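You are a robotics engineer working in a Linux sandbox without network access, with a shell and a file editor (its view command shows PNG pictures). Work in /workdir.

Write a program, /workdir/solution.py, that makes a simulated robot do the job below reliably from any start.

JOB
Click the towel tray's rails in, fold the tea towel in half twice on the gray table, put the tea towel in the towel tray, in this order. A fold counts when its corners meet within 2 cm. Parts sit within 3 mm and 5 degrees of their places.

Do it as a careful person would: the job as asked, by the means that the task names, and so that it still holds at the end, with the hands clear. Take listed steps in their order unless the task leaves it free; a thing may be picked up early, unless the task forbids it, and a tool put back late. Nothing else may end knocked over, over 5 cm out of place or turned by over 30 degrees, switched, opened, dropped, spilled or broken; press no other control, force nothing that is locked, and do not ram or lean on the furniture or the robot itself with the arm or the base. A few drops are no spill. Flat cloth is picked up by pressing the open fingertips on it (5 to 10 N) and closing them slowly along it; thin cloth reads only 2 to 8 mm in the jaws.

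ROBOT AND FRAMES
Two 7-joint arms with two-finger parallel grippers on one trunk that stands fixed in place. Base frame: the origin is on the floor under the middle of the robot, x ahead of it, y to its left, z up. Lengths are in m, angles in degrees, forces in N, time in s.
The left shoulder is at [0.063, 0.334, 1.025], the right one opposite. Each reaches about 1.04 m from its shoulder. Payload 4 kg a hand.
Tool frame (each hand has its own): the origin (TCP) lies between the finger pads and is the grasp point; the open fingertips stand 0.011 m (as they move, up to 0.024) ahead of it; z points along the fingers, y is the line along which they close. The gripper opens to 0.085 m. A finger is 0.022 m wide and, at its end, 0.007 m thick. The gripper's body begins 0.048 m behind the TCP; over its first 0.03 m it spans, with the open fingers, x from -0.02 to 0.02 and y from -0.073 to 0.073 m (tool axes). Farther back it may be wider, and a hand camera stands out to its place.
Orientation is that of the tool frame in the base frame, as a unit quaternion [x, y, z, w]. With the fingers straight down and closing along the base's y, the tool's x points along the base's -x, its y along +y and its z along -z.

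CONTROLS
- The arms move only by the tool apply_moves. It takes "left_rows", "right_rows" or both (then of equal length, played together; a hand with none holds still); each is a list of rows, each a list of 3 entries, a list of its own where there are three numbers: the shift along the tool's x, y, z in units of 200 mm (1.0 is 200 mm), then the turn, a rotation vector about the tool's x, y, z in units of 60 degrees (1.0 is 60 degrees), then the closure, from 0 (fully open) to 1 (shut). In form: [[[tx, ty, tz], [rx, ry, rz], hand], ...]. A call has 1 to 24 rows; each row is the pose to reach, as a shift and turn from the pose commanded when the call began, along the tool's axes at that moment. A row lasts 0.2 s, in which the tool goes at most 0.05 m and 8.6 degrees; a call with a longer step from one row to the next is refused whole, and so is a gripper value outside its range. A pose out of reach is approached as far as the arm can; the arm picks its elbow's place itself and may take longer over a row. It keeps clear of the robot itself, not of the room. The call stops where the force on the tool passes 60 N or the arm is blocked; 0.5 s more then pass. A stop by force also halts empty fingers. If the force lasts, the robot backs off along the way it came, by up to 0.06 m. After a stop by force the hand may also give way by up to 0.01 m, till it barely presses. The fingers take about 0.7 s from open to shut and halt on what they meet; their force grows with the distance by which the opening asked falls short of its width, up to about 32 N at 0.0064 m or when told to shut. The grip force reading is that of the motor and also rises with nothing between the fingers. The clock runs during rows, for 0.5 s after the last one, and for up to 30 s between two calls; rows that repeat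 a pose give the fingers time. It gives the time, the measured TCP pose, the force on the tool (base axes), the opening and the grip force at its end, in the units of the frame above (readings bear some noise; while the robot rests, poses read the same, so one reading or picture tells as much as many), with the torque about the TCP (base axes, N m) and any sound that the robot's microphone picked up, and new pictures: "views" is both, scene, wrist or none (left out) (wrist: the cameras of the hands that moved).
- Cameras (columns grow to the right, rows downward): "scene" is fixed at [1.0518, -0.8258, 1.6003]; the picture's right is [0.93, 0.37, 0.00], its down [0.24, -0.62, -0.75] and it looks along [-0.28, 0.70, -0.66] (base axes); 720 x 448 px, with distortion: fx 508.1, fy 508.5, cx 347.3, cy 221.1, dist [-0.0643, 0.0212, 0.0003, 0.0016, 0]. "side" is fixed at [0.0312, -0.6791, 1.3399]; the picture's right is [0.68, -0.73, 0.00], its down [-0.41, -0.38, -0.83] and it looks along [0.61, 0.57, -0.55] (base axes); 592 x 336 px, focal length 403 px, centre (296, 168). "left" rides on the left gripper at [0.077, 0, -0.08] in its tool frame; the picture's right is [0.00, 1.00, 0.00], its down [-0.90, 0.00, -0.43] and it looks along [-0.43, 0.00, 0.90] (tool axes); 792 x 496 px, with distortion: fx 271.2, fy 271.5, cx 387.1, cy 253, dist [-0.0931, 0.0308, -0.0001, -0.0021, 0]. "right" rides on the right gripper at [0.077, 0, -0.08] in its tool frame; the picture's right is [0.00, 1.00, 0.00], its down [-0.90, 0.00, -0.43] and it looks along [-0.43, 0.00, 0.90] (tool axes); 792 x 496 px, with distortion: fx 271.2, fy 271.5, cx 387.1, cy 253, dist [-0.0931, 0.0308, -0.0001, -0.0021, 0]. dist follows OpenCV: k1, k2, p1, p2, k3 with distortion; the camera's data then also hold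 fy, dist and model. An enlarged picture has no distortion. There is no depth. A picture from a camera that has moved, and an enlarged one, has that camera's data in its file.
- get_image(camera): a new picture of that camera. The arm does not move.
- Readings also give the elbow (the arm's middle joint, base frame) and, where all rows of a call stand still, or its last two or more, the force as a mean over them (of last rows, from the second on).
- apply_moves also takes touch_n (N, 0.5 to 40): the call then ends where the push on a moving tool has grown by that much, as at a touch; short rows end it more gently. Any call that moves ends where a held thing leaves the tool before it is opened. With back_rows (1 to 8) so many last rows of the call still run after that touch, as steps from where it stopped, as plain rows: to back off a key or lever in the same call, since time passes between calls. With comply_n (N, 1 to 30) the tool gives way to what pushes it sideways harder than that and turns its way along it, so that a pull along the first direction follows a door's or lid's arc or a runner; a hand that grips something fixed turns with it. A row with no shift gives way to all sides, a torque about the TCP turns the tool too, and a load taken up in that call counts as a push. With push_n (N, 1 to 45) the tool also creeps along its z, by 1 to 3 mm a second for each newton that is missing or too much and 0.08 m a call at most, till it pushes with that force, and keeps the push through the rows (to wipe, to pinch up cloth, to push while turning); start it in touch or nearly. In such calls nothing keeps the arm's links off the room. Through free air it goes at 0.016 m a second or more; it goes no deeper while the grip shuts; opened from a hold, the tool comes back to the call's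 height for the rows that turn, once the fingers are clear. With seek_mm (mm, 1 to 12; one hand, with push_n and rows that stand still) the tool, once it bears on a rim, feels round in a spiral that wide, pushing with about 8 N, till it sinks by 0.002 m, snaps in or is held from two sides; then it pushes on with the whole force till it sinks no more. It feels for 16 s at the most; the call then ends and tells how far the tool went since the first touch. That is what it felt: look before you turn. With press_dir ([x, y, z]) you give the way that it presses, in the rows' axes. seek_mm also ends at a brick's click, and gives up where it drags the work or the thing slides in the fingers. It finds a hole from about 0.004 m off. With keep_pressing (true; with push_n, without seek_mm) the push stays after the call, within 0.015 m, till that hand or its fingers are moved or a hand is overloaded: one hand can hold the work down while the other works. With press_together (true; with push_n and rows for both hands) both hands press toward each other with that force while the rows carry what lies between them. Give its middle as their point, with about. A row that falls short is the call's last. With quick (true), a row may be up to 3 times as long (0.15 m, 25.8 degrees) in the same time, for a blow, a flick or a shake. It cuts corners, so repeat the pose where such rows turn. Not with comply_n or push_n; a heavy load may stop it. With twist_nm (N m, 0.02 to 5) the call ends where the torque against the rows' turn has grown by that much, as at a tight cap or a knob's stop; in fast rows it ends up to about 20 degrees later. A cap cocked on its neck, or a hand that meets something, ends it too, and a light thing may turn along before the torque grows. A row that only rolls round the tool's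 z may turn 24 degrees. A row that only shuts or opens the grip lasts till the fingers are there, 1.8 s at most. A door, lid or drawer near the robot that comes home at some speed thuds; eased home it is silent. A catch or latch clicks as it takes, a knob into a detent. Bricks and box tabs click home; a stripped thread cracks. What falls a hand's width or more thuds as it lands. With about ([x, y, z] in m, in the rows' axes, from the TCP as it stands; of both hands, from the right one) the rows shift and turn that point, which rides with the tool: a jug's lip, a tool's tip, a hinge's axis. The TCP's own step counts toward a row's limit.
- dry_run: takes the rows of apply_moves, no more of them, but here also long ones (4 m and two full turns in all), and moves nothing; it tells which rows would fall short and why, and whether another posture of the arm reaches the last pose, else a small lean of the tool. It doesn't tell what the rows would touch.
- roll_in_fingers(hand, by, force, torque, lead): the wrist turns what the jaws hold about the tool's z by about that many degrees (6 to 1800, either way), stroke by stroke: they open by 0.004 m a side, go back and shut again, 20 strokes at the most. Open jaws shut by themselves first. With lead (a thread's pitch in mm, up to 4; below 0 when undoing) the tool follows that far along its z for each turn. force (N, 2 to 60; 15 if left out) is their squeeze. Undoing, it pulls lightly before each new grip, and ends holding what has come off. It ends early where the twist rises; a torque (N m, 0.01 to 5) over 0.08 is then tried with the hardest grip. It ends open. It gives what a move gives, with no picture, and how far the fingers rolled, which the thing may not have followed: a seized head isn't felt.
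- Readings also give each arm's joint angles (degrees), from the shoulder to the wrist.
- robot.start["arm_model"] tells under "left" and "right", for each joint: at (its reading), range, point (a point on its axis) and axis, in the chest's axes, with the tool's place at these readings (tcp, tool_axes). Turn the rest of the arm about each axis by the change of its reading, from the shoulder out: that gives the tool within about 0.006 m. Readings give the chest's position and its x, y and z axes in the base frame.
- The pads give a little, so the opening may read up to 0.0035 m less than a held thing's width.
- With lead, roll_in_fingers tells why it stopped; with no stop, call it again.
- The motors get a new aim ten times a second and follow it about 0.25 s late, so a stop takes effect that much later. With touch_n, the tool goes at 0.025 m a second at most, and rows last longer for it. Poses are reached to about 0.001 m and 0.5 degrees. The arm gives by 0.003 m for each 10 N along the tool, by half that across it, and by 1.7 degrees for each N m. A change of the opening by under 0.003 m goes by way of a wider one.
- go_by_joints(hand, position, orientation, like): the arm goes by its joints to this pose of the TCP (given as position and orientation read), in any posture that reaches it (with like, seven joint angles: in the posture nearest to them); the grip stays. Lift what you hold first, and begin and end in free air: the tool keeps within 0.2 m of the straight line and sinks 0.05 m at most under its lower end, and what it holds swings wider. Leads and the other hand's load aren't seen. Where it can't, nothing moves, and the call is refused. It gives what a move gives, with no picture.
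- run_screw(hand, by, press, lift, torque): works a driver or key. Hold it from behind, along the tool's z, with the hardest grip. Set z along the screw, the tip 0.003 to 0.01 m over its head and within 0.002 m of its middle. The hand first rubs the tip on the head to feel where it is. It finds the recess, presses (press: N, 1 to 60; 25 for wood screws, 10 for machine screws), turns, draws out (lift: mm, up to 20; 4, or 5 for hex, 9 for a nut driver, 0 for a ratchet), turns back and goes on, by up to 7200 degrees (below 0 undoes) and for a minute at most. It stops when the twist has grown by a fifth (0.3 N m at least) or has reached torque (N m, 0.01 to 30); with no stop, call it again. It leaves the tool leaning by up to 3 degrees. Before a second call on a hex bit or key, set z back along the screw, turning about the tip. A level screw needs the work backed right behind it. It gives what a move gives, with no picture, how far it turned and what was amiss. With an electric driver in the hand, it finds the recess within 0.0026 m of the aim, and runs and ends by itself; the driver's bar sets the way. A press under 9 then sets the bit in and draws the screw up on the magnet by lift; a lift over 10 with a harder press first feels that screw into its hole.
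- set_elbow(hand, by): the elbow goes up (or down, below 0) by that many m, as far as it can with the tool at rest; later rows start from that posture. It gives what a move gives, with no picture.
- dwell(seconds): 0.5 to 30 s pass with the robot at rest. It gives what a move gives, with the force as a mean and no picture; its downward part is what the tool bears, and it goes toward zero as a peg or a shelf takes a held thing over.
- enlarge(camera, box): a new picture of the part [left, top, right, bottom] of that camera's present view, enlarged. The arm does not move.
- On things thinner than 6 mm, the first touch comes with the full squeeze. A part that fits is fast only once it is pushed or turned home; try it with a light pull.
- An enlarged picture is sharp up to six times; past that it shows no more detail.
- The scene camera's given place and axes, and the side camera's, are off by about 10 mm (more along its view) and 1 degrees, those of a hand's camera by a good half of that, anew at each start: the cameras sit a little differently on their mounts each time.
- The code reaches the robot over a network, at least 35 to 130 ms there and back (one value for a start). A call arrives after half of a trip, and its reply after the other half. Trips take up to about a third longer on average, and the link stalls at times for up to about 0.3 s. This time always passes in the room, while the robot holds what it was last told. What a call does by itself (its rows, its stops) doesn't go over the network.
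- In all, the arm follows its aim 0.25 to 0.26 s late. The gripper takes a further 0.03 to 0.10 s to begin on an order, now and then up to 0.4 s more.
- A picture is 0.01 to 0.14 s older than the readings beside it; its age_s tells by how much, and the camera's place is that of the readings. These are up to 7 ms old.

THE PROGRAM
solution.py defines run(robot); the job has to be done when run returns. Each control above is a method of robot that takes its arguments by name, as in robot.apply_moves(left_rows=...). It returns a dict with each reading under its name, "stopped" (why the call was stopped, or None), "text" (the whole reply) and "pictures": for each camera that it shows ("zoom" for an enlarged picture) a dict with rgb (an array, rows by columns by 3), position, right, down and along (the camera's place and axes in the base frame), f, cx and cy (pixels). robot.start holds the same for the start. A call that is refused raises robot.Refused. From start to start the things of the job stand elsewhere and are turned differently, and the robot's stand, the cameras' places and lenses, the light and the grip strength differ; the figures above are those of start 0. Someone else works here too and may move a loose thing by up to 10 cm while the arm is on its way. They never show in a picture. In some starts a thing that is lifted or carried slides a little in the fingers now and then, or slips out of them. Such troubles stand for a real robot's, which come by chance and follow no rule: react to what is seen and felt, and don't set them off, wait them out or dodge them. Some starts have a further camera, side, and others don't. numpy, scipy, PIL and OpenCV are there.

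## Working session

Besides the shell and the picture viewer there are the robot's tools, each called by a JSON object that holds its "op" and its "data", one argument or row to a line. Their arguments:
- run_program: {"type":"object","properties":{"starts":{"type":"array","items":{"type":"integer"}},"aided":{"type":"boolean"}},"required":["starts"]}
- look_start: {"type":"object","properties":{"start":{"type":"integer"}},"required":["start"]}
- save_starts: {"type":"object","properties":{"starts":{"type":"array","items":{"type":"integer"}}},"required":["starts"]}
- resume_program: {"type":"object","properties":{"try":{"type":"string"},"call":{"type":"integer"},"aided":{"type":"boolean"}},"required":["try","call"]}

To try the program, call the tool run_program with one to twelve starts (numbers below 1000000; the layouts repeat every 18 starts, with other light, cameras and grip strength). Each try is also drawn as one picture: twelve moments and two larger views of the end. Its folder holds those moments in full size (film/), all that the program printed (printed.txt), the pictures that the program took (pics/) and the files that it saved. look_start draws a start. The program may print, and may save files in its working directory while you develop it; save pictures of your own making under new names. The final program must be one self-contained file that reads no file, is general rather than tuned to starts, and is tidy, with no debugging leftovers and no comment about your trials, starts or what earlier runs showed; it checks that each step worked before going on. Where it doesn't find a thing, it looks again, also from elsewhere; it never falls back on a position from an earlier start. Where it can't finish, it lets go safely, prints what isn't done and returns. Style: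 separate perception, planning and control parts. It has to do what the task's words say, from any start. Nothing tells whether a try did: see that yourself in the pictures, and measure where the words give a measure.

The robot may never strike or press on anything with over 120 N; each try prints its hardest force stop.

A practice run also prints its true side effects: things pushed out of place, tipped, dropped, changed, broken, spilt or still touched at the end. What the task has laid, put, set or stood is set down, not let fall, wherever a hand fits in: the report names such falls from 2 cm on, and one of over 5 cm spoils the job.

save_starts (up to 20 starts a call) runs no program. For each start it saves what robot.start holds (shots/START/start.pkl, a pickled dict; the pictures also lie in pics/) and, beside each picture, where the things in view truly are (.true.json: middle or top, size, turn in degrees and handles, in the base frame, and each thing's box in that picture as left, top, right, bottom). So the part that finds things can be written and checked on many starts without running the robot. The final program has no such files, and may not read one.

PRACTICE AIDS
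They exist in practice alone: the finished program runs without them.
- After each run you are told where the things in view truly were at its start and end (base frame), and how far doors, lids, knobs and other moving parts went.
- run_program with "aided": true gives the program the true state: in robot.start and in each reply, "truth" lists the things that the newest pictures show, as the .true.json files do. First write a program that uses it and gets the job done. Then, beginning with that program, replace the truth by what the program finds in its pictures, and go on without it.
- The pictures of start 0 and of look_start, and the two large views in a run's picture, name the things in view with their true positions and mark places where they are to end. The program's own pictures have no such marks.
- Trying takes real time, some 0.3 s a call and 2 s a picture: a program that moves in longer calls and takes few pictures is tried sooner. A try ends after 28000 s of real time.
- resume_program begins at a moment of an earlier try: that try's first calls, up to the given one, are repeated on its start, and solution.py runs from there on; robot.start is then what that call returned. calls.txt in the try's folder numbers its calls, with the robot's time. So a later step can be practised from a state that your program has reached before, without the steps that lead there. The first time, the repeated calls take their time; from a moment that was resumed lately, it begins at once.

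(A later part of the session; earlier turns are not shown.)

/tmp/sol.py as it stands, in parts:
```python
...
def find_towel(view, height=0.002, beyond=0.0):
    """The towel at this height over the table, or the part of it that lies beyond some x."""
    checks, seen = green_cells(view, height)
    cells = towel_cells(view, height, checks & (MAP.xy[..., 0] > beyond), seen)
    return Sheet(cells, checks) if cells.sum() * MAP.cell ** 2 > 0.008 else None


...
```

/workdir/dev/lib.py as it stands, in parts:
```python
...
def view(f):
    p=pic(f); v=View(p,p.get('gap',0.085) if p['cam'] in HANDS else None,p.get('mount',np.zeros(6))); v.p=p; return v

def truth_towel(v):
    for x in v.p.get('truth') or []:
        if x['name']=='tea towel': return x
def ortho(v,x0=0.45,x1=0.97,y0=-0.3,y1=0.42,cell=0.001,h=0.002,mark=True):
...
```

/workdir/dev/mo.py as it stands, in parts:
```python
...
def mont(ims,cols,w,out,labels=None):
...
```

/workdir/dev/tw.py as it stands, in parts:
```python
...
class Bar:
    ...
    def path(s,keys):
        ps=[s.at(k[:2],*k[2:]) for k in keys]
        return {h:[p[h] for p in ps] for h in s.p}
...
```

```bash
cd /workdir && ./show 078_start40 3 600 1278 1290 1299 1307 1310 1311 1321 1328 1365; grep -E "^(319|320) " runs/078_start37/log.txt | cut -c1-260; grep -E "^(130[2-9]) " runs/078_start40/log.txt | cut -c1-260; cat dev/fk.py
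```

```text
319 t=659/808  L [0.4585,0.0978,0.8823] F[0.4,-0.1,-0.2] g0.0504 J[-8,67,0,138,69,-96,107] | R [0.4593,-0.0444,0.8797] F[0.5,0.0,0.1] g0.0498 J[1,68,-3,139,58,-98,108] 
320 t=663/811  L [0.4503,0.0914,0.771] F[-0.3,0.6,0.0] g0.0504 J[-3,86,4,127,68,-104,114] | R [0.4469,-0.0405,0.7596] F[0.6,1.0,0.4] g0.0498 J[0,89,-5,127,60,-99,118] ['the left upper arm leant on something, up to 67 N', 'heard: thud', 'hardest press of base, 
1302 t=2481/2713  L [0.7198,0.2005,1.0804] F[-0.4,0.2,-0.4] g0.0852 J[-6,33,0,111,50,-59,59] 
1303 t=2487/2716  R [0.7198,-0.2002,1.0798] F[-0.4,-0.1,-1.2] g0.0851 J[-6,33,0,112,50,-59,59] 
1304 t=2491/2718  L [0.4579,0.1536,0.8825] F[0.2,0.1,0.4] g0.0496 J[-17,66,3,136,80,-93,105] | R [0.4587,0.0089,0.879] F[0.0,-0.2,0.5] g0.0504 J[9,68,-7,137,47,-98,106] 
1305 t=2496/2724  L [0.4749,0.1492,0.7657] F[-0.3,0.5,0.3] g0.0496 J[-16,84,2,122,77,-94,108] | R [0.4743,0.0125,0.7625] F[-0.2,0.2,-1.0] g0.0504 J[5,86,-10,122,52,-95,112] 
1306 t=2499/2730  L [0.4689,0.1521,0.7433] F[-1.2,-1.3,3.3] g0.0029 J[-17,87,2,120,78,-94,110] | R [0.4687,0.009,0.7405] F[-2.2,-0.2,1.7] g0.0024 J[4,89,-9,120,53,-96,113] 
1307 get_image left towel [[0.929, 0.162, 0.766], [0.478, 0.16, 0.742], [0.477, 0.156, 0.742], [0.931, 0.16, 0.764]] open 0.5 top 0.773 
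1308 t=2504/2753  L [0.4643,0.1523,0.9862] F[0.4,0.2,-0.6] g0.0023 J[-3,31,13,110,115,-80,-36] | R [0.4636,0.0093,0.9858] F[-1.2,0.4,-0.8] g0.0024 J[-14,35,-34,109,116,-43,-52] 
1309 t=2506/2758  L [0.5169,0.1523,0.9867] F[-0.1,-0.5,-0.3] g0.0023 J[-2,36,14,100,114,-83,-41] | R [0.5169,0.0095,0.9856] F[0.0,-0.6,-0.5] g0.0024 J[-11,40,-32,99,122,-47,-59] 
import sys; sys.path.insert(0,'/workdir/dev')
from lib import *
import re
S=pickle.load(open('/workdir/shots/0/start.pkl','rb'))
def fk(h,q):
    m=S['arm_model'][h]; P=np.array(m['point']+[m['tcp']]); A=np.array(m['axis']+m['tool_axes'])
    for i in range(7):
        R=turning(unit(A[i])*(q[i]-m['at'][i])); P[i+1:]=P[i]+(P[i+1:]-P[i])@R.T; A[i+1:]=A[i+1:]@R.T
    return P+[0,0,1.025],A
def swiv(P):
    s,e,w=P[1],P[3],P[5]; n=unit(w-s); up=unit(UP-n*n[2]); left=np.cross(up,n)
    return np.degrees(np.arctan2((e-s)@left,(e-s)@up))
if __name__=='__main__':
  for r in sys.argv[2:]:
    for l in open(f'/workdir/runs/{r}/log.txt'):
        for k,p,j in re.findall(r'([LR]) (\[[^]]*\]) F\S+ g\S+ J(\[[^]]*\])',l):
            if k==sys.argv[1]:
                P,A=fk({'L':'left','R':'right'}[k],eval(j)); print(r[:3],l.split()[0],np.round(eval(p),2),j,'elb',P[3].round(2),'wr',P[5].round(2),int(swiv(P)))
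def ik(h,pose,sw=0,q0=(0,30,0,100,0,40,0)):
    def res(q):
        P,A=fk(h,q); return np.r_[(P[7]-pose.position)*300,Rotation.from_matrix(A[7:]@pose.axes).as_rotvec(degrees=True),swiv(P)-sw]
    s=least_squares(res,np.array(q0,float)); P,_=fk(h,s.x); return np.round(wrap(s.x)),round(s.cost,1),P[3].round(2),P[5].round(2)
def track(h,q,poses,w=1.0,gain=0.0,home=None):
    q=np.array(q,float); out=[]
    for p in poses:
        for _ in range(60):
            P,A=fk(h,q); e=np.r_[p.position-P[7],Rotation.from_matrix(p.axes@A[7:]).as_rotvec()]
            if norm(e)<1e-4: break
            J=np.array([np.r_[np.cross(A[i],P[7]-P[i]),A[i]] for i in range(7)]).T
            d=np.linalg.pinv(J)@e; q+=np.degrees(d*min(1,0.05/np.abs(d).max()))
        out.append(q.copy())
    return out
def fine(start,poses,step=0.02):
    out=[]
    for p in poses:
        n=int(max(norm(p.position-start.position)/step,norm(start.turn_to(p))/5))+1
        out+=[start.toward(p,(i+1)/n) for i in range(n)]; start=p
    return out
def pose_of(h,q):
    P,A=fk(h,q); return Pose(P[7],Rotation.from_matrix(A[7:].T).as_matrix())
def two_jaws(x,y,skew=55,half=0.058,flip=False):
    return Hanger({hand:Pose(above((x,y+s*half),0),hand_axes(-s*90,skew)).backed(TIP) for hand,s in (('left',1),('right',-1))},above((x,y),0),90)
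```

View /workdir/v/m.png

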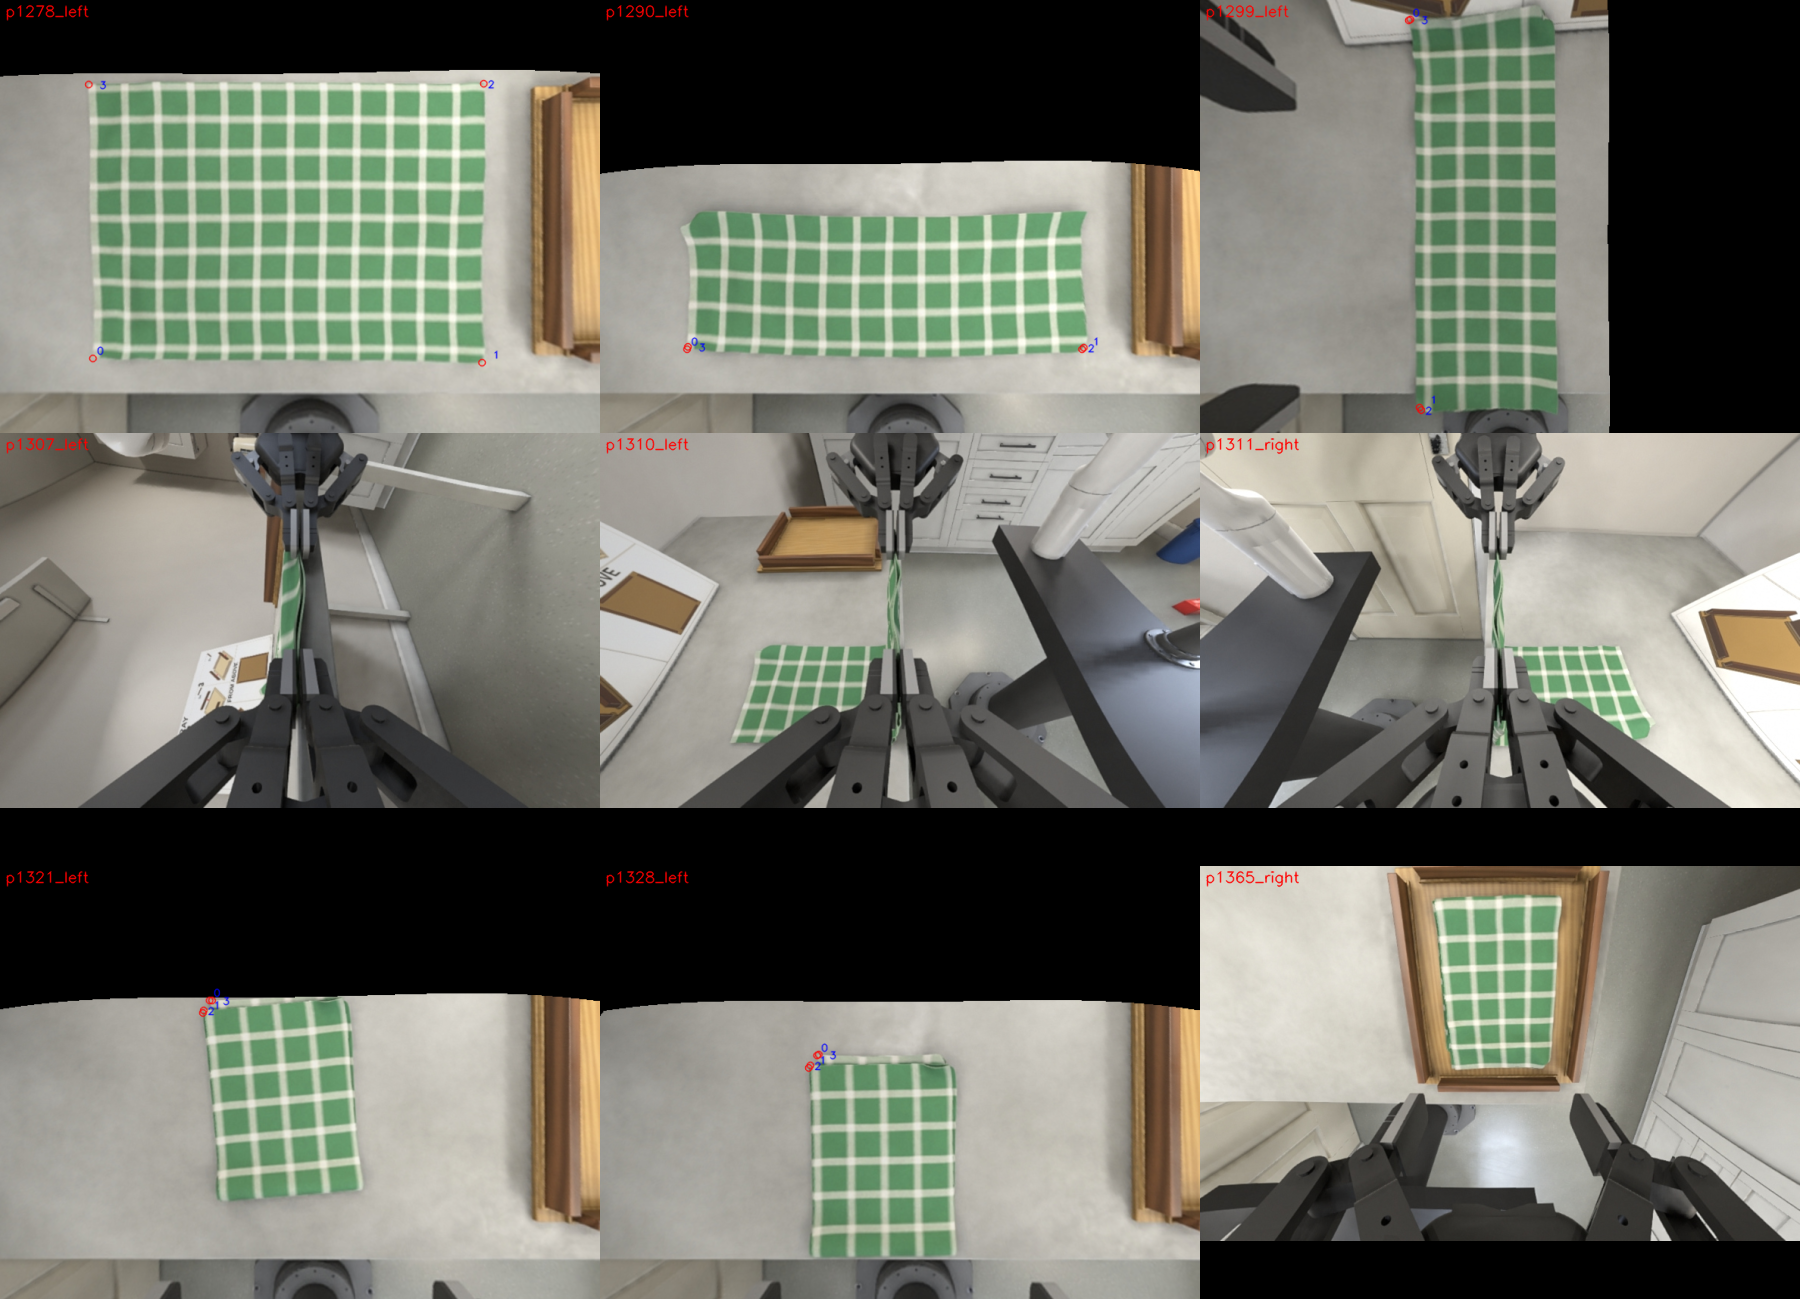

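```bash
cd /workdir && for r in 078_start40 078_start42 078_start53 073_start15 078_start37 078_start38 078_start44 078_start39 078_start52; do echo $r; grep -m1 -o "Table([^)]*)[^)]*)" runs/$r/log.txt; grep -B1 -E "^(sheet [12]|JAWS)" runs/$r/log.txt | grep -v '^--' | sed 's/get_image//; s/ \[0\.[0-9 .]*\] rag.*//' | tr -d ' ' | cut -c1-150 | sed -n '3,8p'; done; python dev/fk.py L 078_start37 | grep -E "^078 (319|320) "; python dev/fk.py L 078_start40 | grep -E "^078 130[4-9] ";  python dev/fk.py R 078_start40 | grep -E "^078 13(0[4-9]|1[2-5]) "
```

```text
078_start40
Table(front=np.float64(0.496), left=np.float64(0.5680000000000001)
1299lefttowel[[0.928,0.164,0.766],[0.48,0.157,0.74],[0.477,0.155,0.74],[0.93,0.163,0.764]]open0.5top0.779
sheet1[[0.486,0.162],[0.474,-0.011],[0.942,-0.004],[0.944,0.172]]
1307lefttowel[[0.929,0.162,0.766],[0.478,0.16,0.742],[0.477,0.156,0.742],[0.931,0.16,0.764]]open0.5top0.773
JAWS[0.0029,0.0024]
1321lefttowel[[0.808,0.168,0.744],[0.791,0.175,0.749],[0.794,0.173,0.75],[0.809,0.166,0.741]]open0.26top0.765
sheet2[[0.566,0.161],[0.58,-0.017],[0.813,0.002],[0.794,0.176]]
078_start42
Table(front=np.float64(0.498), left=np.float64(0.5680000000000001)
763lefttowel[[0.936,0.172,0.742],[0.475,0.165,0.738],[0.474,0.156,0.739],[0.934,0.167,0.741]]open0.5top0.765
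sheet1[[0.475,0.169],[0.472,-0.004],[0.95,0.0],[0.935,0.174]]
770lefttowel[[0.936,0.172,0.742],[0.475,0.166,0.743],[0.475,0.157,0.743],[0.934,0.167,0.741]]open0.49top0.765
JAWS[0.0026,0.0022]
784lefttowel[[0.784,0.176,0.743],[0.776,0.174,0.745],[0.778,0.166,0.745],[0.783,0.173,0.741]]open0.26top0.757
sheet2[[0.545,0.181],[0.547,0.001],[0.789,0.006],[0.784,0.18]]
078_start53
Table(front=np.float64(0.498), left=np.float64(0.5680000000000001)
479lefttowel[[0.934,0.16,0.761],[0.477,0.154,0.733],[0.469,0.152,0.731],[0.934,0.156,0.756]]open0.5top0.77
sheet1[[0.486,0.158],[0.466,-0.014],[0.951,-0.015],[0.95,0.163]]
487lefttowel[[0.934,0.16,0.761],[0.474,0.157,0.744],[0.469,0.153,0.744],[0.934,0.156,0.756]]open0.5top0.77
JAWS[0.0022,0.0025]
501lefttowel[[0.761,0.164,0.743],[0.761,0.164,0.75],[0.764,0.162,0.75],[0.758,0.16,0.741]]open0.26top0.761
sheet2[[0.522,0.162],[0.528,-0.014],[0.775,-0.007],[0.767,0.166]]
073_start15
8lefttowel[[0.542,0.269,0.743],[0.543,-0.207,0.742],[0.545,-0.211,0.741],[0.548,0.266,0.741]]open0.51top0.753
sheet1[[0.537,0.269],[0.539,-0.209],[0.711,-0.214],[0.713,0.271]]
17lefttowel[[0.944,0.109,0.743],[0.477,0.107,0.726],[0.476,0.105,0.719],[0.941,0.104,0.741]]open0.51top0.749
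sheet1[[0.479,0.111],[0.482,-0.061],[0.945,-0.061],[0.946,0.114]]
24lefttowel[[0.944,0.109,0.743],[0.472,0.104,0.738],[0.471,0.101,0.737],[0.941,0.104,0.741]]open0.52top0.749
JAWS[0.01,0.0113]
078_start37
Table(front=np.float64(0.496), left=np.float64(0.46799999999999997)
314lefttowel[[0.932,0.113,0.743],[0.476,0.102,0.734],[0.471,0.098,0.734],[0.932,0.108,0.741]]open0.51top0.76
sheet1[[0.474,0.109],[0.48,-0.067],[0.954,-0.06],[0.932,0.112]]
321left
JAWS[0.0504,0.0498]
078_start38
Table(front=np.float64(0.496), left=np.float64(0.40800000000000014)
1007lefttowel[[0.947,0.108,0.743],[0.481,0.103,0.736],[0.475,0.098,0.735],[0.939,0.104,0.741]]open0.51top0.754
sheet1[[0.49,0.106],[0.472,-0.065],[0.954,-0.063],[0.947,0.109]]
1014left
JAWS[0.0504,0.0504]
078_start44
Table(front=np.float64(0.496), left=np.float64(0.43400000000000016)
489lefttowel[[0.946,0.101,0.741],[0.48,0.102,0.739],[0.474,0.099,0.739],[0.924,0.078,0.741]]open0.5top0.755
sheet1[[0.473,0.107],[0.472,-0.066],[0.952,-0.069],[0.946,0.106]]
495left
JAWS[0.0501,0.05]
078_start39
Table(front=np.float64(0.498), left=np.float64(0.46599999999999997)
385lefttowel[[0.945,0.108,0.742],[0.477,0.102,0.736],[0.473,0.1,0.733],[0.945,0.101,0.741]]open0.5top0.756
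sheet1[[0.475,0.108],[0.467,-0.062],[0.954,-0.063],[0.947,0.109]]
078_start52
Table(front=np.float64(0.498), left=np.float64(0.5680000000000001)
418lefttowel[[0.945,0.169,0.742],[0.478,0.166,0.738],[0.473,0.163,0.738],[0.944,0.163,0.741]]open0.5top0.762
sheet1[[0.471,0.17],[0.468,0.001],[0.956,-0.005],[0.947,0.173]]
078 319 [0.46 0.1  0.88] [-8,67,0,138,69,-96,107] elb [0.44 0.39 1.19] wr [0.31 0.36 0.9 ] 1
078 320 [0.45 0.09 0.77] [-3,86,4,127,68,-104,114] elb [0.48 0.36 1.05] wr [0.31 0.36 0.79] -3
078 1304 [0.46 0.15 0.88] [-17,66,3,136,80,-93,105] elb [0.43 0.45 1.2 ] wr [0.31 0.42 0.9 ] -1
078 1305 [0.47 0.15 0.77] [-16,84,2,122,77,-94,108] elb [0.46 0.45 1.07] wr [0.33 0.42 0.79] 0
078 1306 [0.47 0.15 0.74] [-17,87,2,120,78,-94,110] elb [0.46 0.46 1.05] wr [0.32 0.42 0.77] 0
078 1308 [0.46 0.15 0.99] [-3,31,13,110,115,-80,-36] elb [0.28 0.35 1.38] wr [0.47 0.42 1.14] -6
078 1309 [0.52 0.15 0.99] [-2,36,14,100,114,-83,-41] elb [0.31 0.34 1.36] wr [0.52 0.42 1.14] -7
078 1304 [0.46 0.01 0.88] [9,68,-7,137,47,-98,106] elb [ 0.45 -0.27  1.18] wr [ 0.31 -0.26  0.9 ] -9
078 1305 [0.47 0.01 0.76] [5,86,-10,122,52,-95,112] elb [ 0.48 -0.3   1.06] wr [ 0.33 -0.26  0.78] -15
078 1306 [0.47 0.01 0.74] [4,89,-9,120,53,-96,113] elb [ 0.48 -0.31  1.03] wr [ 0.32 -0.27  0.76] -14
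078 1308 [0.46 0.01 0.99] [-14,35,-34,109,116,-43,-52] elb [ 0.29 -0.39  1.37] wr [ 0.47 -0.26  1.15] -20
078 1309 [0.52 0.01 0.99] [-11,40,-32,99,122,-47,-59] elb [ 0.32 -0.39  1.35] wr [ 0.52 -0.25  1.14] -21
078 1312 [0.75 0.02 0.77] [2,85,-19,31,135,-68,-65] elb [ 0.48 -0.32  1.06] wr [ 0.76 -0.25  0.94] -21
078 1313 [0.75 0.02 0.77] [2,85,-19,31,135,-68,-65] elb [ 0.48 -0.32  1.06] wr [ 0.76 -0.25  0.94] -21
078 1314 [0.8  0.03 0.77] [1,87,-25,30,134,-58,-45] elb [ 0.48 -0.33  1.05] wr [ 0.76 -0.25  0.92] -27
078 1315 [ 0.79 -0.03  0.8 ] [-4,82,-24,39,133,-59,-41] elb [ 0.47 -0.36  1.09] wr [ 0.75 -0.3   0.94] -25
```

```bash
cd /workdir && grep -E "^(131[2-6]) " runs/078_start40/log.txt | sed 's/J\[[^]]*\]//g' | cut -c1-360; grep -E "^(77[5-9]) " runs/078_start42/log.txt | sed 's/J\[[^]]*\]//g'| cut -c1-360; grep -E "^(49[2-6]) " runs/078_start53/log.txt | sed 's/J\[[^]]*\]//g'| cut -c1-360; ./pk 3 600 078_start40:1328 078_start42:791 078_start53:508; python - <<'EOF'
import sys; sys.path.insert(0,'/workdir/dev')
from lib import *
ims=[];names=[]
for r,n in ((37,305),(38,998),(39,376),(40,1290),(42,754),(44,480),(52,409),(53,470)):
    v=view(f'/workdir/runs/078_start{r}/p{n}_left.pkl'); s=find_towel(v); x,y=s.middle
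    ims.append(ortho(v,x-0.13,x+0.12,y-0.27,y+0.27,0.0009)); names.append(str(r)+' top %s'%truth_towel(v)['top_z'])
mo.mont(ims,3,600,'/workdir/v/m2.png',names)
EOF
```

```text
1312 t=2512/2786  L [0.7361,0.1618,0.773] F[-0.7,0.1,1.1] g0.0023  | R [0.7481,0.0214,0.7737] F[-0.4,0.7,0.3] g0.0024  
1313 t=2514/2791  L [0.7358,0.1618,0.7741] F[-0.1,0.2,-0.2] g0.0282  | R [0.748,0.0208,0.7744] F[0.5,0.6,0.5] g0.0282  
1314 t=2515/2796  L [0.7839,0.1656,0.7711] F[-0.8,-1.5,4.4] g0.0273  | R [0.797,0.0251,0.7712] F[-1.1,0.2,2.6] g0.0273  
1315 t=2516/2800  L [0.7664,0.2158,0.7953] F[-0.6,-1.1,-0.7] g0.0283  | R [0.7874,-0.0288,0.7955] F[-0.1,0.3,-0.2] g0.0277  
1316 t=2518/2800  L [0.767,0.2151,0.8762] F[-0.9,-0.6,-0.9] g0.0283  | R [0.7875,-0.0272,0.8765] F[0.7,-1.1,-1.2] g0.0277  
775 t=1687/2089  L [0.7323,0.162,0.7753] F[-1.4,1.4,3.4] g0.0024  | R [0.7411,0.0232,0.7756] F[0.1,-0.5,0.4] g0.0022  
776 t=1694/2106  L [0.7315,0.1626,0.7736] F[-0.8,0.1,0.8] g0.0282  | R [0.741,0.0232,0.7755] F[0.3,-0.4,0.2] g0.0285  
777 t=1696/2112  L [0.7805,0.1645,0.77] F[0.2,-0.9,2.8] g0.0282  | R [0.7894,0.0246,0.7708] F[1.2,-0.2,0.0] g0.028  
778 t=1697/2115  L [0.7672,0.2152,0.799] F[0.0,-0.5,0.1] g0.0282  | R [0.7818,-0.0271,0.7983] F[-0.1,-0.1,-1.1] g0.028  
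779 t=1698/2116  L [0.7698,0.2157,0.878] F[0.6,0.2,-1.0] g0.0282  | R [0.7815,-0.0267,0.8778] F[-0.3,-0.3,0.3] g0.028  
492 t=964/1084  L [0.7308,0.1537,0.7752] F[-0.5,0.8,0.7] g0.0022  | R [0.7322,0.0135,0.7742] F[-0.3,0.1,-0.6] g0.0024  
493 t=966/1090  L [0.7307,0.1538,0.775] F[-0.5,1.2,0.9] g0.0279  | R [0.7321,0.0135,0.7742] F[0.7,-0.3,0.6] g0.0286  
494 t=968/1095  L [0.7803,0.1526,0.7701] F[-0.5,-0.1,-1.4] g0.0279  | R [0.7815,0.0125,0.7705] F[-0.2,1.0,1.0] g0.0286  
495 t=969/1098  L [0.7757,0.2049,0.8011] F[0.0,-0.1,0.5] g0.0279  | R [0.7775,-0.0405,0.8006] F[-0.7,0.0,0.0] g0.0286  
496 t=971/1099  L [0.7746,0.2056,0.8811] F[-0.2,0.4,-0.3] g0.0279  | R [0.7744,-0.0385,0.8798] F[-0.9,0.0,-0.6] g0.0286  
```

View /workdir/v/m2.png

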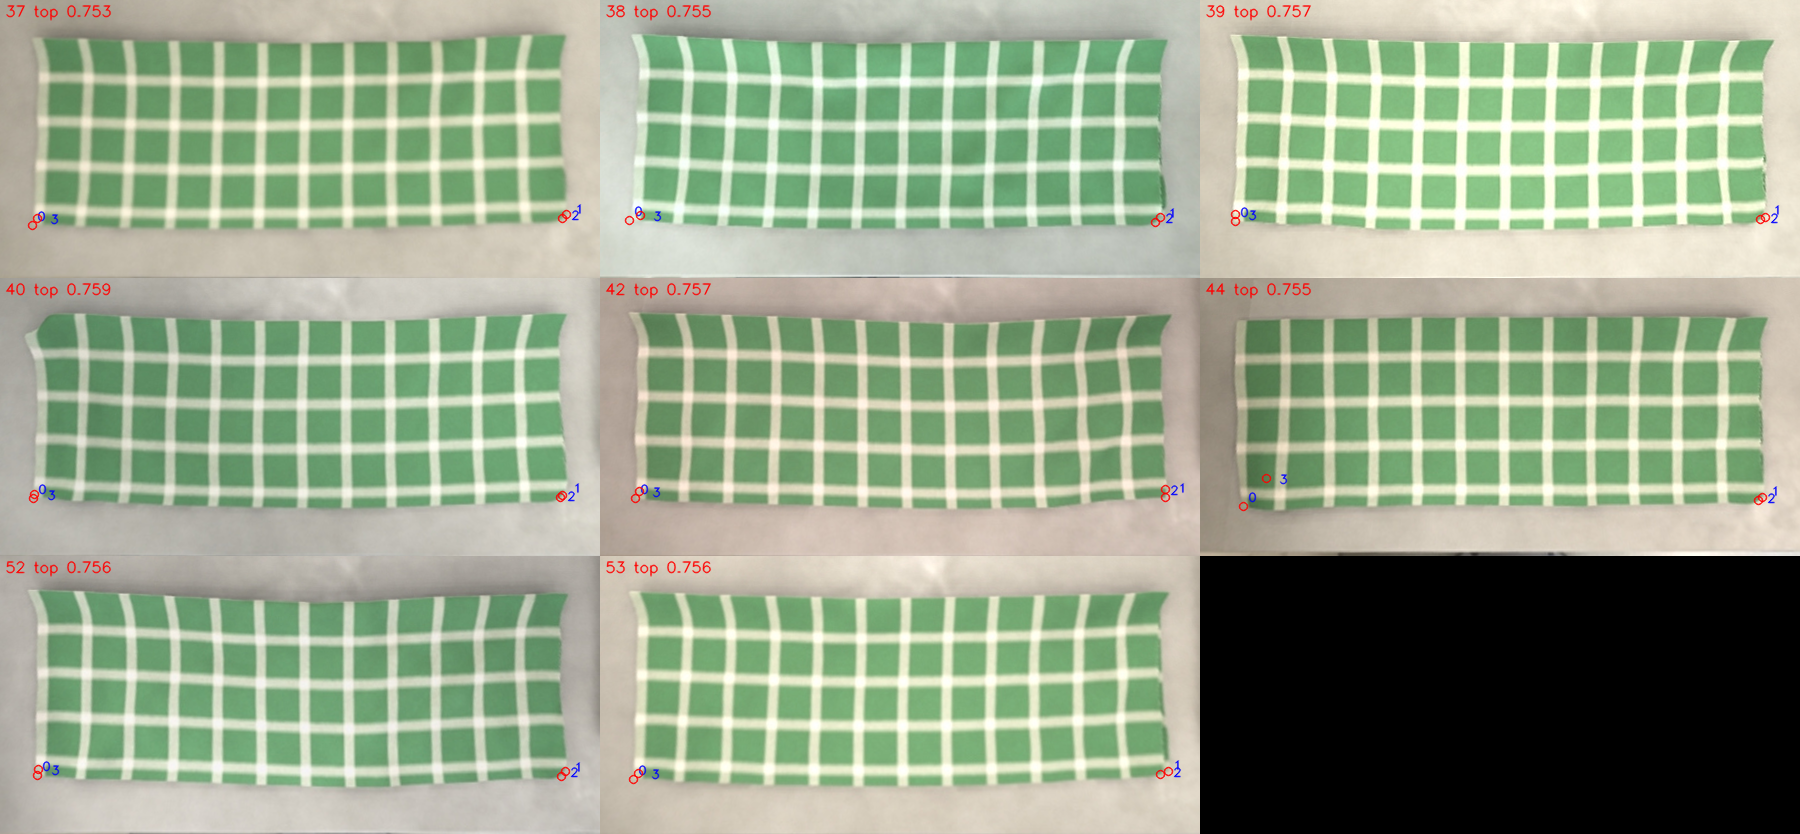

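```bash
cd /workdir && for r in runs/078_*; do echo $r $(grep "'push_n': 6}" $r/log.txt | grep -o " g[0-9.]*" | sed 's/ g//' | awk '{printf "%.0f ", $1*1000}'); done | cut -c1-200; for r in runs/061_* runs/059_*; do echo -n "$r:$(grep -c '## Rails' $r/log.txt) "; done; echo; grep -n -E "^##|^SURVEY" runs/078_start38/log.txt | cut -c1-260; grep -n "def find_table" -A32 src/22_parts.py
```

```text
runs/078_start37 1 5 2 2
runs/078_start38 2 4
runs/078_start39 2 2 5 2 2 2
runs/078_start40 2 0 2 0 2 2 3 2
runs/078_start42 2 0 4 3 0 7 4 7 5 2 7 0 8 4 4 2
runs/078_start44 4 0 5 2 4 4
runs/078_start45 2 6
runs/078_start46 2 2 2 0 5 0 7 2 2 2 2 2 8 2 2 2
runs/078_start47 4 7 2 2 2 0 2 0 5 4 5 5 4 5 5 0
runs/078_start48 6 6 2 0 2 2 6 6 2 0 5 5 1 6 5 6 7 4 2 6 5 5 2 2 6 4 2 2 6 6
runs/078_start52 2 0 3 6 2 5 3 2
runs/078_start53 2 5 2 2
runs/061_start0:0 runs/061_start10:0 runs/061_start11:7 runs/061_start12:0 runs/061_start13:0 runs/061_start14:0 runs/061_start15:0 runs/061_start16:0 runs/061_start17:0 runs/061_start5:1 runs/061_start7:0 runs/061_start9:1 runs/059_start11:0 runs/059_start15:2 runs/059_start2:10 runs/059_start3:8 runs/059_start6:3 runs/059_start8:10 
38:SURVEY Table(front=np.float64(0.496), left=np.float64(0.40800000000000014)) tray [ 0.7111 -0.4518] -0.0 set() stand (0.680,0.408,-6,0.28) (0.699,0.220,-1,0.28) (0.693,0.324,-10,0.2) (0.708,-0.216,-22,0.2) stray
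188:## Rails: a rail went in without a click, and is being turned over; looking again.
203:SURVEY Table(front=np.float64(0.496), left=np.float64(0.40800000000000014)) tray [ 0.6051 -0.4424] -0.2 {0, 1} stand (0.680,0.408,-6,0.28) stray (0.575,0.121,90,0.28)
257:SURVEY Table(front=np.float64(0.496), left=np.float64(0.40800000000000014)) tray [ 0.605  -0.4424] -0.2 {0, 1} stand (0.680,0.408,-6,0.28) (0.592,-0.003,-90,0.28) stray
295:## Rails: a rail went in without a click, and is being turned over; looking again.
310:SURVEY Table(front=np.float64(0.496), left=np.float64(0.40800000000000014)) tray [ 0.6033 -0.438 ] -0.2 {0, 1} stand (0.680,0.407,-6,0.28) stray (0.571,0.001,-90,0.28)
364:SURVEY Table(front=np.float64(0.496), left=np.float64(0.40800000000000014)) tray [ 0.6035 -0.4381] -0.1 {0, 1} stand (0.680,0.408,-6,0.28) stray (0.593,-0.004,90,0.28)
406:SURVEY Table(front=np.float64(0.496), left=np.float64(0.40800000000000014)) tray [ 0.6033 -0.4381] -0.2 {0, 1} stand (0.680,0.408,-6,0.28) stray (0.592,0.000,90,0.28)
449:SURVEY Table(front=np.float64(0.496), left=np.float64(0.40800000000000014)) tray [ 0.6032 -0.4379] -0.1 {0, 1} stand (0.680,0.407,-6,0.28) stray (0.590,0.000,90,0.28)
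493:SURVEY Table(front=np.float64(0.496), left=np.float64(0.40800000000000014)) tray [ 0.6032 -0.4378] -0.2 {0, 1} stand (0.680,0.408,-6,0.28) stray (0.592,-0.003,-90,0.28)
536:SURVEY Table(front=np.float64(0.496), left=np.float64(0.40800000000000014)) tray [ 0.6032 -0.4381] -0.1 {0, 1} stand (0.681,0.408,-6,0.28) stray (0.592,-0.001,90,0.28)
579:SURVEY Table(front=np.float64(0.496), left=np.float64(0.40800000000000014)) tray [ 0.6032 -0.438 ] -0.2 {0, 1} stand (0.680,0.408,-6,0.28) stray (0.591,0.000,-90,0.28)
623:SURVEY Table(front=np.float64(0.496), left=np.float64(0.40800000000000014)) tray [ 0.6032 -0.4381] -0.1 {0, 1} stand (0.680,0.408,-6,0.28) stray (0.592,-0.002,90,0.28)
666:SURVEY Table(front=np.float64(0.496), left=np.float64(0.40800000000000014)) tray [ 0.6031 -0.438 ] -0.2 {0, 1} stand (0.681,0.408,-6,0.28) stray (0.591,-0.001,-90,0.28)
711:SURVEY Table(front=np.float64(0.496), left=np.float64(0.40800000000000014)) tray [ 0.6032 -0.438 ] -0.1 {0, 1} stand (0.680,0.407,-6,0.28) stray (0.592,-0.002,90,0.28)
756:SURVEY Table(front=np.float64(0.496), left=np.float64(0.40800000000000014)) tray [ 0.6032 -0.4382] -0.2 {0, 1} stand (0.680,0.407,-6,0.28) stray (0.592,-0.001,90,0.28)
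801:SURVEY Table(front=np.float64(0.496), left=np.float64(0.40800000000000014)) tray [ 0.6032 -0.4378] -0.2 {0, 1} stand (0.680,0.407,-6,0.28) stray (0.591,-0.003,-90,0.28)
845:SURVEY Table(front=np.float64(0.496), left=np.float64(0.40800000000000014)) tray [ 0.6032 -0.438 ] -0.2 {0, 1} stand (0.680,0.407,-6,0.28) stray (0.591,0.001,90,0.28)
889:SURVEY Table(front=np.float64(0.496), left=np.float64(0.40800000000000014)) tray [ 0.6034 -0.4383] -0.1 {0, 1} stand (0.680,0.408,-6,0.28) (0.592,0.001,-90,0.28) stray
1064:## Towel: stopped in row 12 (left hand): the arm was blocked (upper arm on something outside); the commanded pose is now the measured one; looking again.
1070:## Towel: a pose was out of reach; looking again.
1075:## Not done: the rails are in, but the towel does not lie folded twice in the tray (it is not folded twice).
63:def find_table(views, things):
64-    """The first straight edges, seen alike in all views, that lie outside the given things."""
65-    def first_edge(axis, span, start, direction):
66-        places = MAP.xy[:, 0, 0] if axis == 0 else MAP.xy[0, :, 1]
67-        lengthwise = MAP.xy[..., 1 - axis]
68-        profiles = []
69-        for view in views:
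70-            colour, seen = view.sample(view.colour, MAP.level(0.0))
71-            seen &= view.sample(view.saturation, MAP.level(0.0))[0] < 0.16
72-            seen = ndimage.binary_erosion(seen, iterations=4) & (lengthwise > span[0]) & (lengthwise < span[1])
73-            shade = ndimage.gaussian_filter1d(np.log(colour.mean(axis=2) + 0.05), 5, axis=1 - axis)
74-            step = np.minimum(np.abs(ndimage.gaussian_filter1d(shade, 0.8, axis=axis, order=1)), 0.03)
75-            count = seen.sum(axis=1 - axis)
76-            profiles.append(np.ma.array((step * seen).sum(axis=1 - axis) / np.maximum(count, 1), mask=count < 30))
77-        strength = np.ma.mean(np.ma.stack(profiles), axis=0).filled(0) * ((places - start) * direction > 0)
78-        peaks = places[(strength == ndimage.maximum_filter1d(strength, 7)) & (strength >= 0.5 * strength.max())]
79-        return peaks[0] if direction > 0 else peaks[-1]
80-
81-    middles = np.array([thing.xy for thing in things])
82-    front = first_edge(0, (middles[:, 1].min(), middles[:, 1].max()), middles[:, 0].min() - 0.02, -1)
83-    left = first_edge(1, (front + 0.03, front + 0.42), middles[:, 1].max(), 1)
84-    return Table(front, left)
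85-
86-
87-def tray_at(xy, yaw):
88-    return Box(np.array(xy, float), wrap(yaw, 180), TRAY_HALF, 0.0, TRAY_FLOOR)
89-
90-
91-def tray_solid(tray):
92-    """The tray's board, and the two blocks that its slots' rims span."""
93-    outer = TRAY_HALF - SLOT_INSET + RAIL_THICKNESS / 2 + SLOT_WALL
94-    rims = ([outer[0], SHORT / 2 + SLOT_WALL], [LONG / 2 + SLOT_WALL, outer[1]])
95-    return [tray] + [replace(tray, half=np.array(half), foot=TRAY_FLOOR, top=TRAY_RIM) for half in rims]
```

```bash
cd /workdir && sed -n '150,178p' runs/078_start38/log.txt | sed 's/J\[[^]]*\]//g; s/towel \[\[.*//' | cut -c1-300; echo ...; sed -n '425,440p' runs/078_start38/log.txt | sed 's/J\[[^]]*\]//g; s/towel \[\[.*//' | cut -c1-260
```

```text
149 t=287/249 {'touch_n': 4} L [0.5911,0.1198,0.7779] F[-1.0,-0.4,0.2] g0.0119  ["stopped in row 9 (left hand): the force on the tool changed by as much as was asked; the commanded pose now lies on the row's line, as far along as th"]
150 t=288/250  L [0.5911,0.1198,0.7779] F[-0.4,-0.2,0.3] g0.0321  
151 t=290/251  L [0.5903,0.1198,0.8235] F[-0.9,-0.2,-0.4] g0.0321  
152 t=293/253  L [0.5795,0.3301,1.04] F[0.0,0.3,0.2] g0.0321  
153 t=295/255  R [0.5405,-0.4521,0.9195] F[0.6,0.2,0.4] g0.0851  
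154 get_image right 
155 t=301/259  R [0.5555,0.137,0.9102] F[-0.9,0.2,-0.4] g0.0851  
156 get_image right 
157 t=303/261  R [0.5556,0.137,0.9104] F[-0.6,0.6,-0.2] g0.0342  
158 t=304/263  R [0.5924,0.1164,0.8222] F[-0.1,-0.4,1.0] g0.0342  
159 t=306/264  R [0.5915,0.1165,0.8126] F[0.0,-0.2,0.1] g0.0342  
160 t=307/264  R [0.5921,0.1185,0.8125] F[0.3,-0.2,0.0] g0.0342  
161 t=308/265  R [0.592,0.1174,0.8125] F[-0.1,-1.0,-0.2] g0.0342  
162 t=310/267 {'touch_n': 4} R [0.5923,0.1176,0.7783] F[-0.5,0.5,-0.3] g0.0342  
163 t=311/267  R [0.5923,0.1175,0.7787] F[-0.3,-0.2,0.3] g0.0342  
164 t=312/268  R [0.5914,0.1182,0.7775] F[0.1,0.5,0.3] g0.0342  
165 t=313/268  R [0.5924,0.1179,0.7775] F[1.1,0.4,0.1] g0.0342  
166 t=316/270  R [0.5923,0.118,0.7776] F[0.1,-0.6,0.1] g0.0117  
167 t=321/275  R [0.5941,-0.5768,0.8422] F[-0.3,0.9,-0.2] g0.0117  
168 t=324/277 {'touch_n': 5} R [0.5947,-0.5763,0.8044] F[0.1,0.1,0.3] g0.0117  
169 t=325/280  R [0.5947,-0.5764,0.8048] F[0.6,0.6,-0.3] g0.0117  
170 t=326/281  R [0.5983,-0.5758,0.8026] F[0.2,-0.4,-0.9] g0.0117  
171 t=327/282  R [0.5991,-0.5765,0.8033] F[0.1,-0.1,0.2] g0.0117  
172 t=329/284 {'touch_n': 3} R [0.5993,-0.5763,0.7928] F[-1.2,0.0,-0.2] g0.0117  ["stopped in row 8 (right hand): the force on the tool changed by as much as was asked; the commanded pose now lies on the row's line, as far along as t"]
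173 t=346/303 {'push_n': 16, 'seek_mm': 4} R [0.5986,-0.567,0.7888] F[-3.3,-1.0,9.2] g0.0117  ['the right tool went since the first touch: [-0.0009, 0.0095, -0.0039]']
174 t=353/312  R [0.5923,0.1222,0.8404] F[0.1,-0.6,-0.6] g0.0117  
175 t=355/314 {'touch_n': 5} R [0.591,0.1218,0.8022] F[0.4,-0.7,-1.1] g0.0117  
176 t=356/316  R [0.5913,0.1216,0.8026] F[0.5,0.8,-0.7] g0.0117  
177 t=357/317  R [0.5914,0.1198,0.8026] F[0.0,0.0,-1.0] g0.0117  
...
413 t=795/796  L [0.5924,0.0021,0.7779] F[0.2,0.1,0.2] g0.0122  
414 t=798/800  L [0.5914,-0.0,0.8038] F[-0.1,0.2,-0.7] g0.0122  
415 t=799/801 {'touch_n': 5} L [0.5914,-0.0,0.8036] F[0.5,0.2,-1.4] g0.0122  
416 t=800/802  L [0.5914,-0.0,0.8036] F[0.0,1.1,-0.4] g0.0122  
417 t=801/802  L [0.5915,0.0001,0.8035] F[0.1,-0.3,-0.5] g0.0122  
418 t=802/803  L [0.5903,0.0003,0.8021] F[-0.1,0.2,-0.5] g0.0122  
419 t=805/805 {'touch_n': 4} L [0.5898,0.0008,0.7778] F[-0.7,-0.1,0.1] g0.0122  ["stopped in row 9 (left hand): the force on the tool changed by as much as was asked; the commanded pose now lies on the row's line, as far along as th"]
420 t=806/806  L [0.5901,0.0005,0.7776] F[-0.3,0.0,0.0] g0.032  
421 t=807/807  L [0.5897,0.0007,0.823] F[-0.2,-1.0,-0.6] g0.032  
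422 t=811/809  L [0.5823,0.3292,1.0407] F[-0.3,-0.6,-1.2] g0.032  
423 t=813/810  L [0.58,0.3302,1.0404] F[-0.2,-0.4,0.0] g0.032  
424 t=816/811  R [0.5468,-0.4377,0.9189] F[-0.3,0.2,-0.6] g0.085  
425 get_image right 
426 t=819/816  R [0.6315,-0.2379,0.9693] F[0.4,0.7,-0.1] g0.085  
427 get_image right 
428 t=822/821  R [0.5803,-0.4204,1.0384] F[-0.3,-0.2,0.9] g0.085  
```

```bash
cd /workdir && sed -n '1,62p;96,291p' src/22_parts.py | awk '/^def (tray_|seats|find_tray|measure_tray|find_mount|fit_outline)/{skip=1;next} /^(def|class|@|[A-Z])/{skip=0} !skip'
```

```text
def carve(views, masks, points):
    """The points that some view shows, and none denies, to be filled."""
    filled, known = True, False
    for view, mask in zip(views, masks):
        share, seen = view.sample(mask, points)
        filled, known = filled & ((share > 0.3) | ~seen), known | seen
    return filled & known


class Grid:
    """A map of the table: rows run along x and columns along y."""

    def __init__(self, cell):
        self.cell = cell
        self.corner = np.array([0.40, -0.70])
        self.xy = self.corner + cell * np.moveaxis(np.indices((round(0.60 / cell), round(1.40 / cell))), 0, -1)

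    def level(self, height):
        return np.dstack([self.xy, np.full(self.xy.shape[:2], TABLE_Z + height)])

    def index(self, points):
        cells = np.round((np.asarray(points)[..., :2] - self.corner) / self.cell).astype(int)
        return tuple(np.moveaxis(np.clip(cells, 0, np.array(self.xy.shape[:2]) - 1), -1, 0))

    def carve(self, views, masks, heights):
        """The cells that are filled at all these heights."""
        return np.all([carve(views, masks, self.level(height)) for height in heights], axis=0)


MAP = Grid(0.002)


def largest_patch(mask):
    labels, count = ndimage.label(mask)
    return labels == 1 + np.argmax(np.bincount(labels.ravel())[1:]) if count else mask


@dataclass(frozen=True)
class Table:
    """The part of the table to work on, from its front and left edges."""
    front: float
    left: float

    @property
    def back(self):
        return self.front + 0.44

    @property
    def right(self):
        return self.left - 1.085

    @property
    def wall(self):
        return self.left + 0.03

    @property
    def area(self):
        """The map cells where a rail may be."""
        x, y = np.moveaxis(MAP.xy, -1, 0)
        return (x < self.back) & (y > self.right - 0.05) & (y < self.wall)




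def railed_tray_solid(tray):
    """The same with the two blocks that the four rails span."""
    outer = TRAY_HALF - SLOT_INSET + RAIL_THICKNESS / 2
    return tray_solid(tray) + [replace(tray, half=np.array(half), foot=TRAY_RIM, top=TRAY_FLOOR + RAIL_HEIGHT)
                               for half in ([outer[0], SHORT / 2], [LONG / 2, outer[1]])]


def rail_at(xy, yaw, length, foot=0.0, standing=True):
    width, height = (RAIL_THICKNESS, RAIL_HEIGHT) if standing else (RAIL_HEIGHT, RAIL_THICKNESS)
    return Box(np.array(xy, float), yaw, np.array([length, width]) / 2, foot, foot + height)


def stands(rail):
    return rail.half[1] < RAIL_THICKNESS


def longest_run(values, gap):
    values = np.sort(values)
    return max(np.split(values, np.flatnonzero(np.diff(values) > gap) + 1), key=len)


def rail_length(seen_length):
    return LONG if seen_length > (SHORT + LONG) / 2 else SHORT


def straight_strips(points, width):
    """Pick straight strips out of map points, longest first, as (middle, heading, length)."""
    strips = []
    while len(points) * MAP.cell ** 2 > 0.05 * RAIL_THICKNESS:
        bins = np.arange(-1.5, 1.5, MAP.cell)
        votes = np.array([ndimage.gaussian_filter1d(np.histogram(points @ heading(yaw + 90), bins)[0].astype(float),
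                                                    0.3 * width / MAP.cell) for yaw in np.arange(0.5, 180)])
        turn, place = np.unravel_index(np.argmax(votes), votes.shape)
        yaw, offset = turn + 0.5, bins[place]
        across, along = points @ heading(yaw + 90) - offset, points @ heading(yaw)
        run = longest_run(along[np.abs(across) < width / 3], width)
        if len(run) < 10:
            break
        own = (np.abs(across) < width / 2 + 0.005) & (along > run[0] - 0.004) & (along < run[-1] + 0.004)
        if run[-1] - run[0] > 0.1 and own.sum() * MAP.cell ** 2 > 0.6 * RAIL_THICKNESS * (run[-1] - run[0]):
            strips.append(((run[0] + run[-1]) / 2 * heading(yaw) + (offset + across[own].mean()) * heading(yaw + 90),
                           wrap(yaw, 180), rail_length(run[-1] - run[0])))
        points = points[~own]
    return strips


def alongside(rail, other):
    """Whether most of one rail runs within a finger's width of the other."""
    return max(np.mean(second.distance([first.at(along) for along in np.linspace(-1, 1, 11) * first.half[0]]) < 0.018)
               for first, second in ((rail, other), (other, rail))) > 0.6


def stands_free(views, rail, others):
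    """Whether the views show dark wood all over this rail, and none beside it but that of the others."""
    for view in views:
        body = view.covered([rail], -0.002) & view.clear
        if body.sum() > 300 and abs((view.origin[:2] - rail.xy) @ rail.axes[1]) < 0.8 * (view.origin[2] - TABLE_Z):
            beside = view.covered([rail], 0.011) & ~view.covered([rail, *others], 0.004) & view.clear
            if view.dark_wood[body].mean() < 0.7 or view.dark_wood[beside].mean() > 0.27:
                return False
    return True


def find_standing_rails(views, area, fitted):
    """The loose rails that stand on edge in this area of the table."""
    masks = [ndimage.binary_dilation(view.dark_wood) for view in views]
    lines = [view.outline(view.dark_wood)[::2] for view in views]
    rails = []
    for strip in straight_strips(MAP.xy[MAP.carve(views, masks, [0.010, 0.032]) & area], RAIL_THICKNESS):
        rail, quality = fit_outline(views, lines, rail_at(*strip), lambda box: [box], 0.009)
        if quality > 0.6 and not any(alongside(rail, other) for other in rails + fitted):
            rails.append(rail)
    return [rail for rail in rails if stands_free(views, rail, rails + fitted)]


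def find_stray_rails(views, area, known):
    """Roughly where the rails are that lie flat, or on top of something."""
    masks = [view.dark_wood & ~view.covered(known, 0.004) for view in views]
    cells = np.any([MAP.carve(views, masks, [height]) for height in np.arange(0.006, 0.08, 0.012)], axis=0)
    rails = []
    for strip in straight_strips(MAP.xy[ndimage.binary_opening(cells, iterations=2) & area], RAIL_HEIGHT):
        rail = rail_at(*strip, foot=0.015, standing=False)
        if not any(alongside(rail, other) for other in rails):
            rails.append(rail)
    return rails


def measure_stray_rail(views, rough, others):
    """A rail that lies anyhow, from where several views see its middle line. None if they do not show it."""
    along, across = np.meshgrid(np.arange(-0.24, 0.24, 0.004), np.arange(-0.055, 0.055, 0.001), indexing="ij")
    level = np.dstack([rough.xy + np.dstack([along, across]) @ rough.axes, np.full(along.shape, rough.centre[2])])
    sightings = []
    for view in views:
        dark, seen = view.sample(view.dark_wood, level)
        doubtful = ndimage.binary_dilation(~seen | (view.sample(view.covered(others, 0.003), level)[0] > 0),
                                           border_value=1)
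        camera = (view.origin[:2] - rough.xy) @ rough.axes[1]
        for row in np.flatnonzero(((dark > 0.5) & ~doubtful).sum(axis=1) > 8):
            run = longest_run(np.flatnonzero((dark[row] > 0.5) & ~doubtful[row]), 3)
            if 8 < np.ptp(run) < 50 and not doubtful[row, [run[0] - 1, run[-1] + 1]].any():
                middle = across[row, run[[0, -1]]].mean()
                slant = (camera - middle) / (view.origin[2] - rough.centre[2])
                sightings.append((along[row, 0], middle, slant, np.ptp(across[row, run])))
    if len(sightings) < 30:
        return None
    places, middles, slants, widths = np.array(sightings).T
    terms = np.column_stack([np.ones_like(places), places, -slants, -slants * places])
    offset, turn, rise, climb = least_squares(lambda line: np.append(terms @ line - middles, 0.01 * line), np.zeros(4),
                                              loss="soft_l1", f_scale=0.0005).x
    steps = along[:, 0]
    axis = np.column_stack([rough.xy + np.column_stack([steps, offset + turn * steps]) @ rough.axes,
                            rough.centre[2] + rise + climb * steps])
    run = longest_run(np.flatnonzero(carve(views, [view.dark_wood for view in views], axis[None])), 4)
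    if len(run) < 25:
        return None
    start, end = axis[run[[0, -1]]]
    standing = np.median(widths - (RAIL_HEIGHT + RAIL_THICKNESS) / 2 * (1 + np.abs(slants))) < 0
    foot = (start[2] + end[2]) / 2 - TABLE_Z - (RAIL_HEIGHT if standing else RAIL_THICKNESS) / 2
    log('stray', start, end, norm(end - start), foot, np.median(widths), len(places))
    rail = rail_at((start + end)[:2] / 2, angle_of(end - start), rail_length(norm(end - start)), 0.0, standing)
    return rail if foot < 0.003 else replace(rail, foot=foot, top=foot + rail.top, slope=np.degrees(np.arctan(climb)))


def wood_along(view, rail):
    """The share of this rail's top, as far as the view shows it, that is dark wood."""
    line = np.array([[above(rail.at(along), rail.top - 0.005) for along in np.linspace(-0.93, 0.93, 60) * rail.half[0]]])
    dark, seen = view.sample(view.dark_wood, line)
    return dark[seen].mean() if seen.sum() > 10 else 1.0
```

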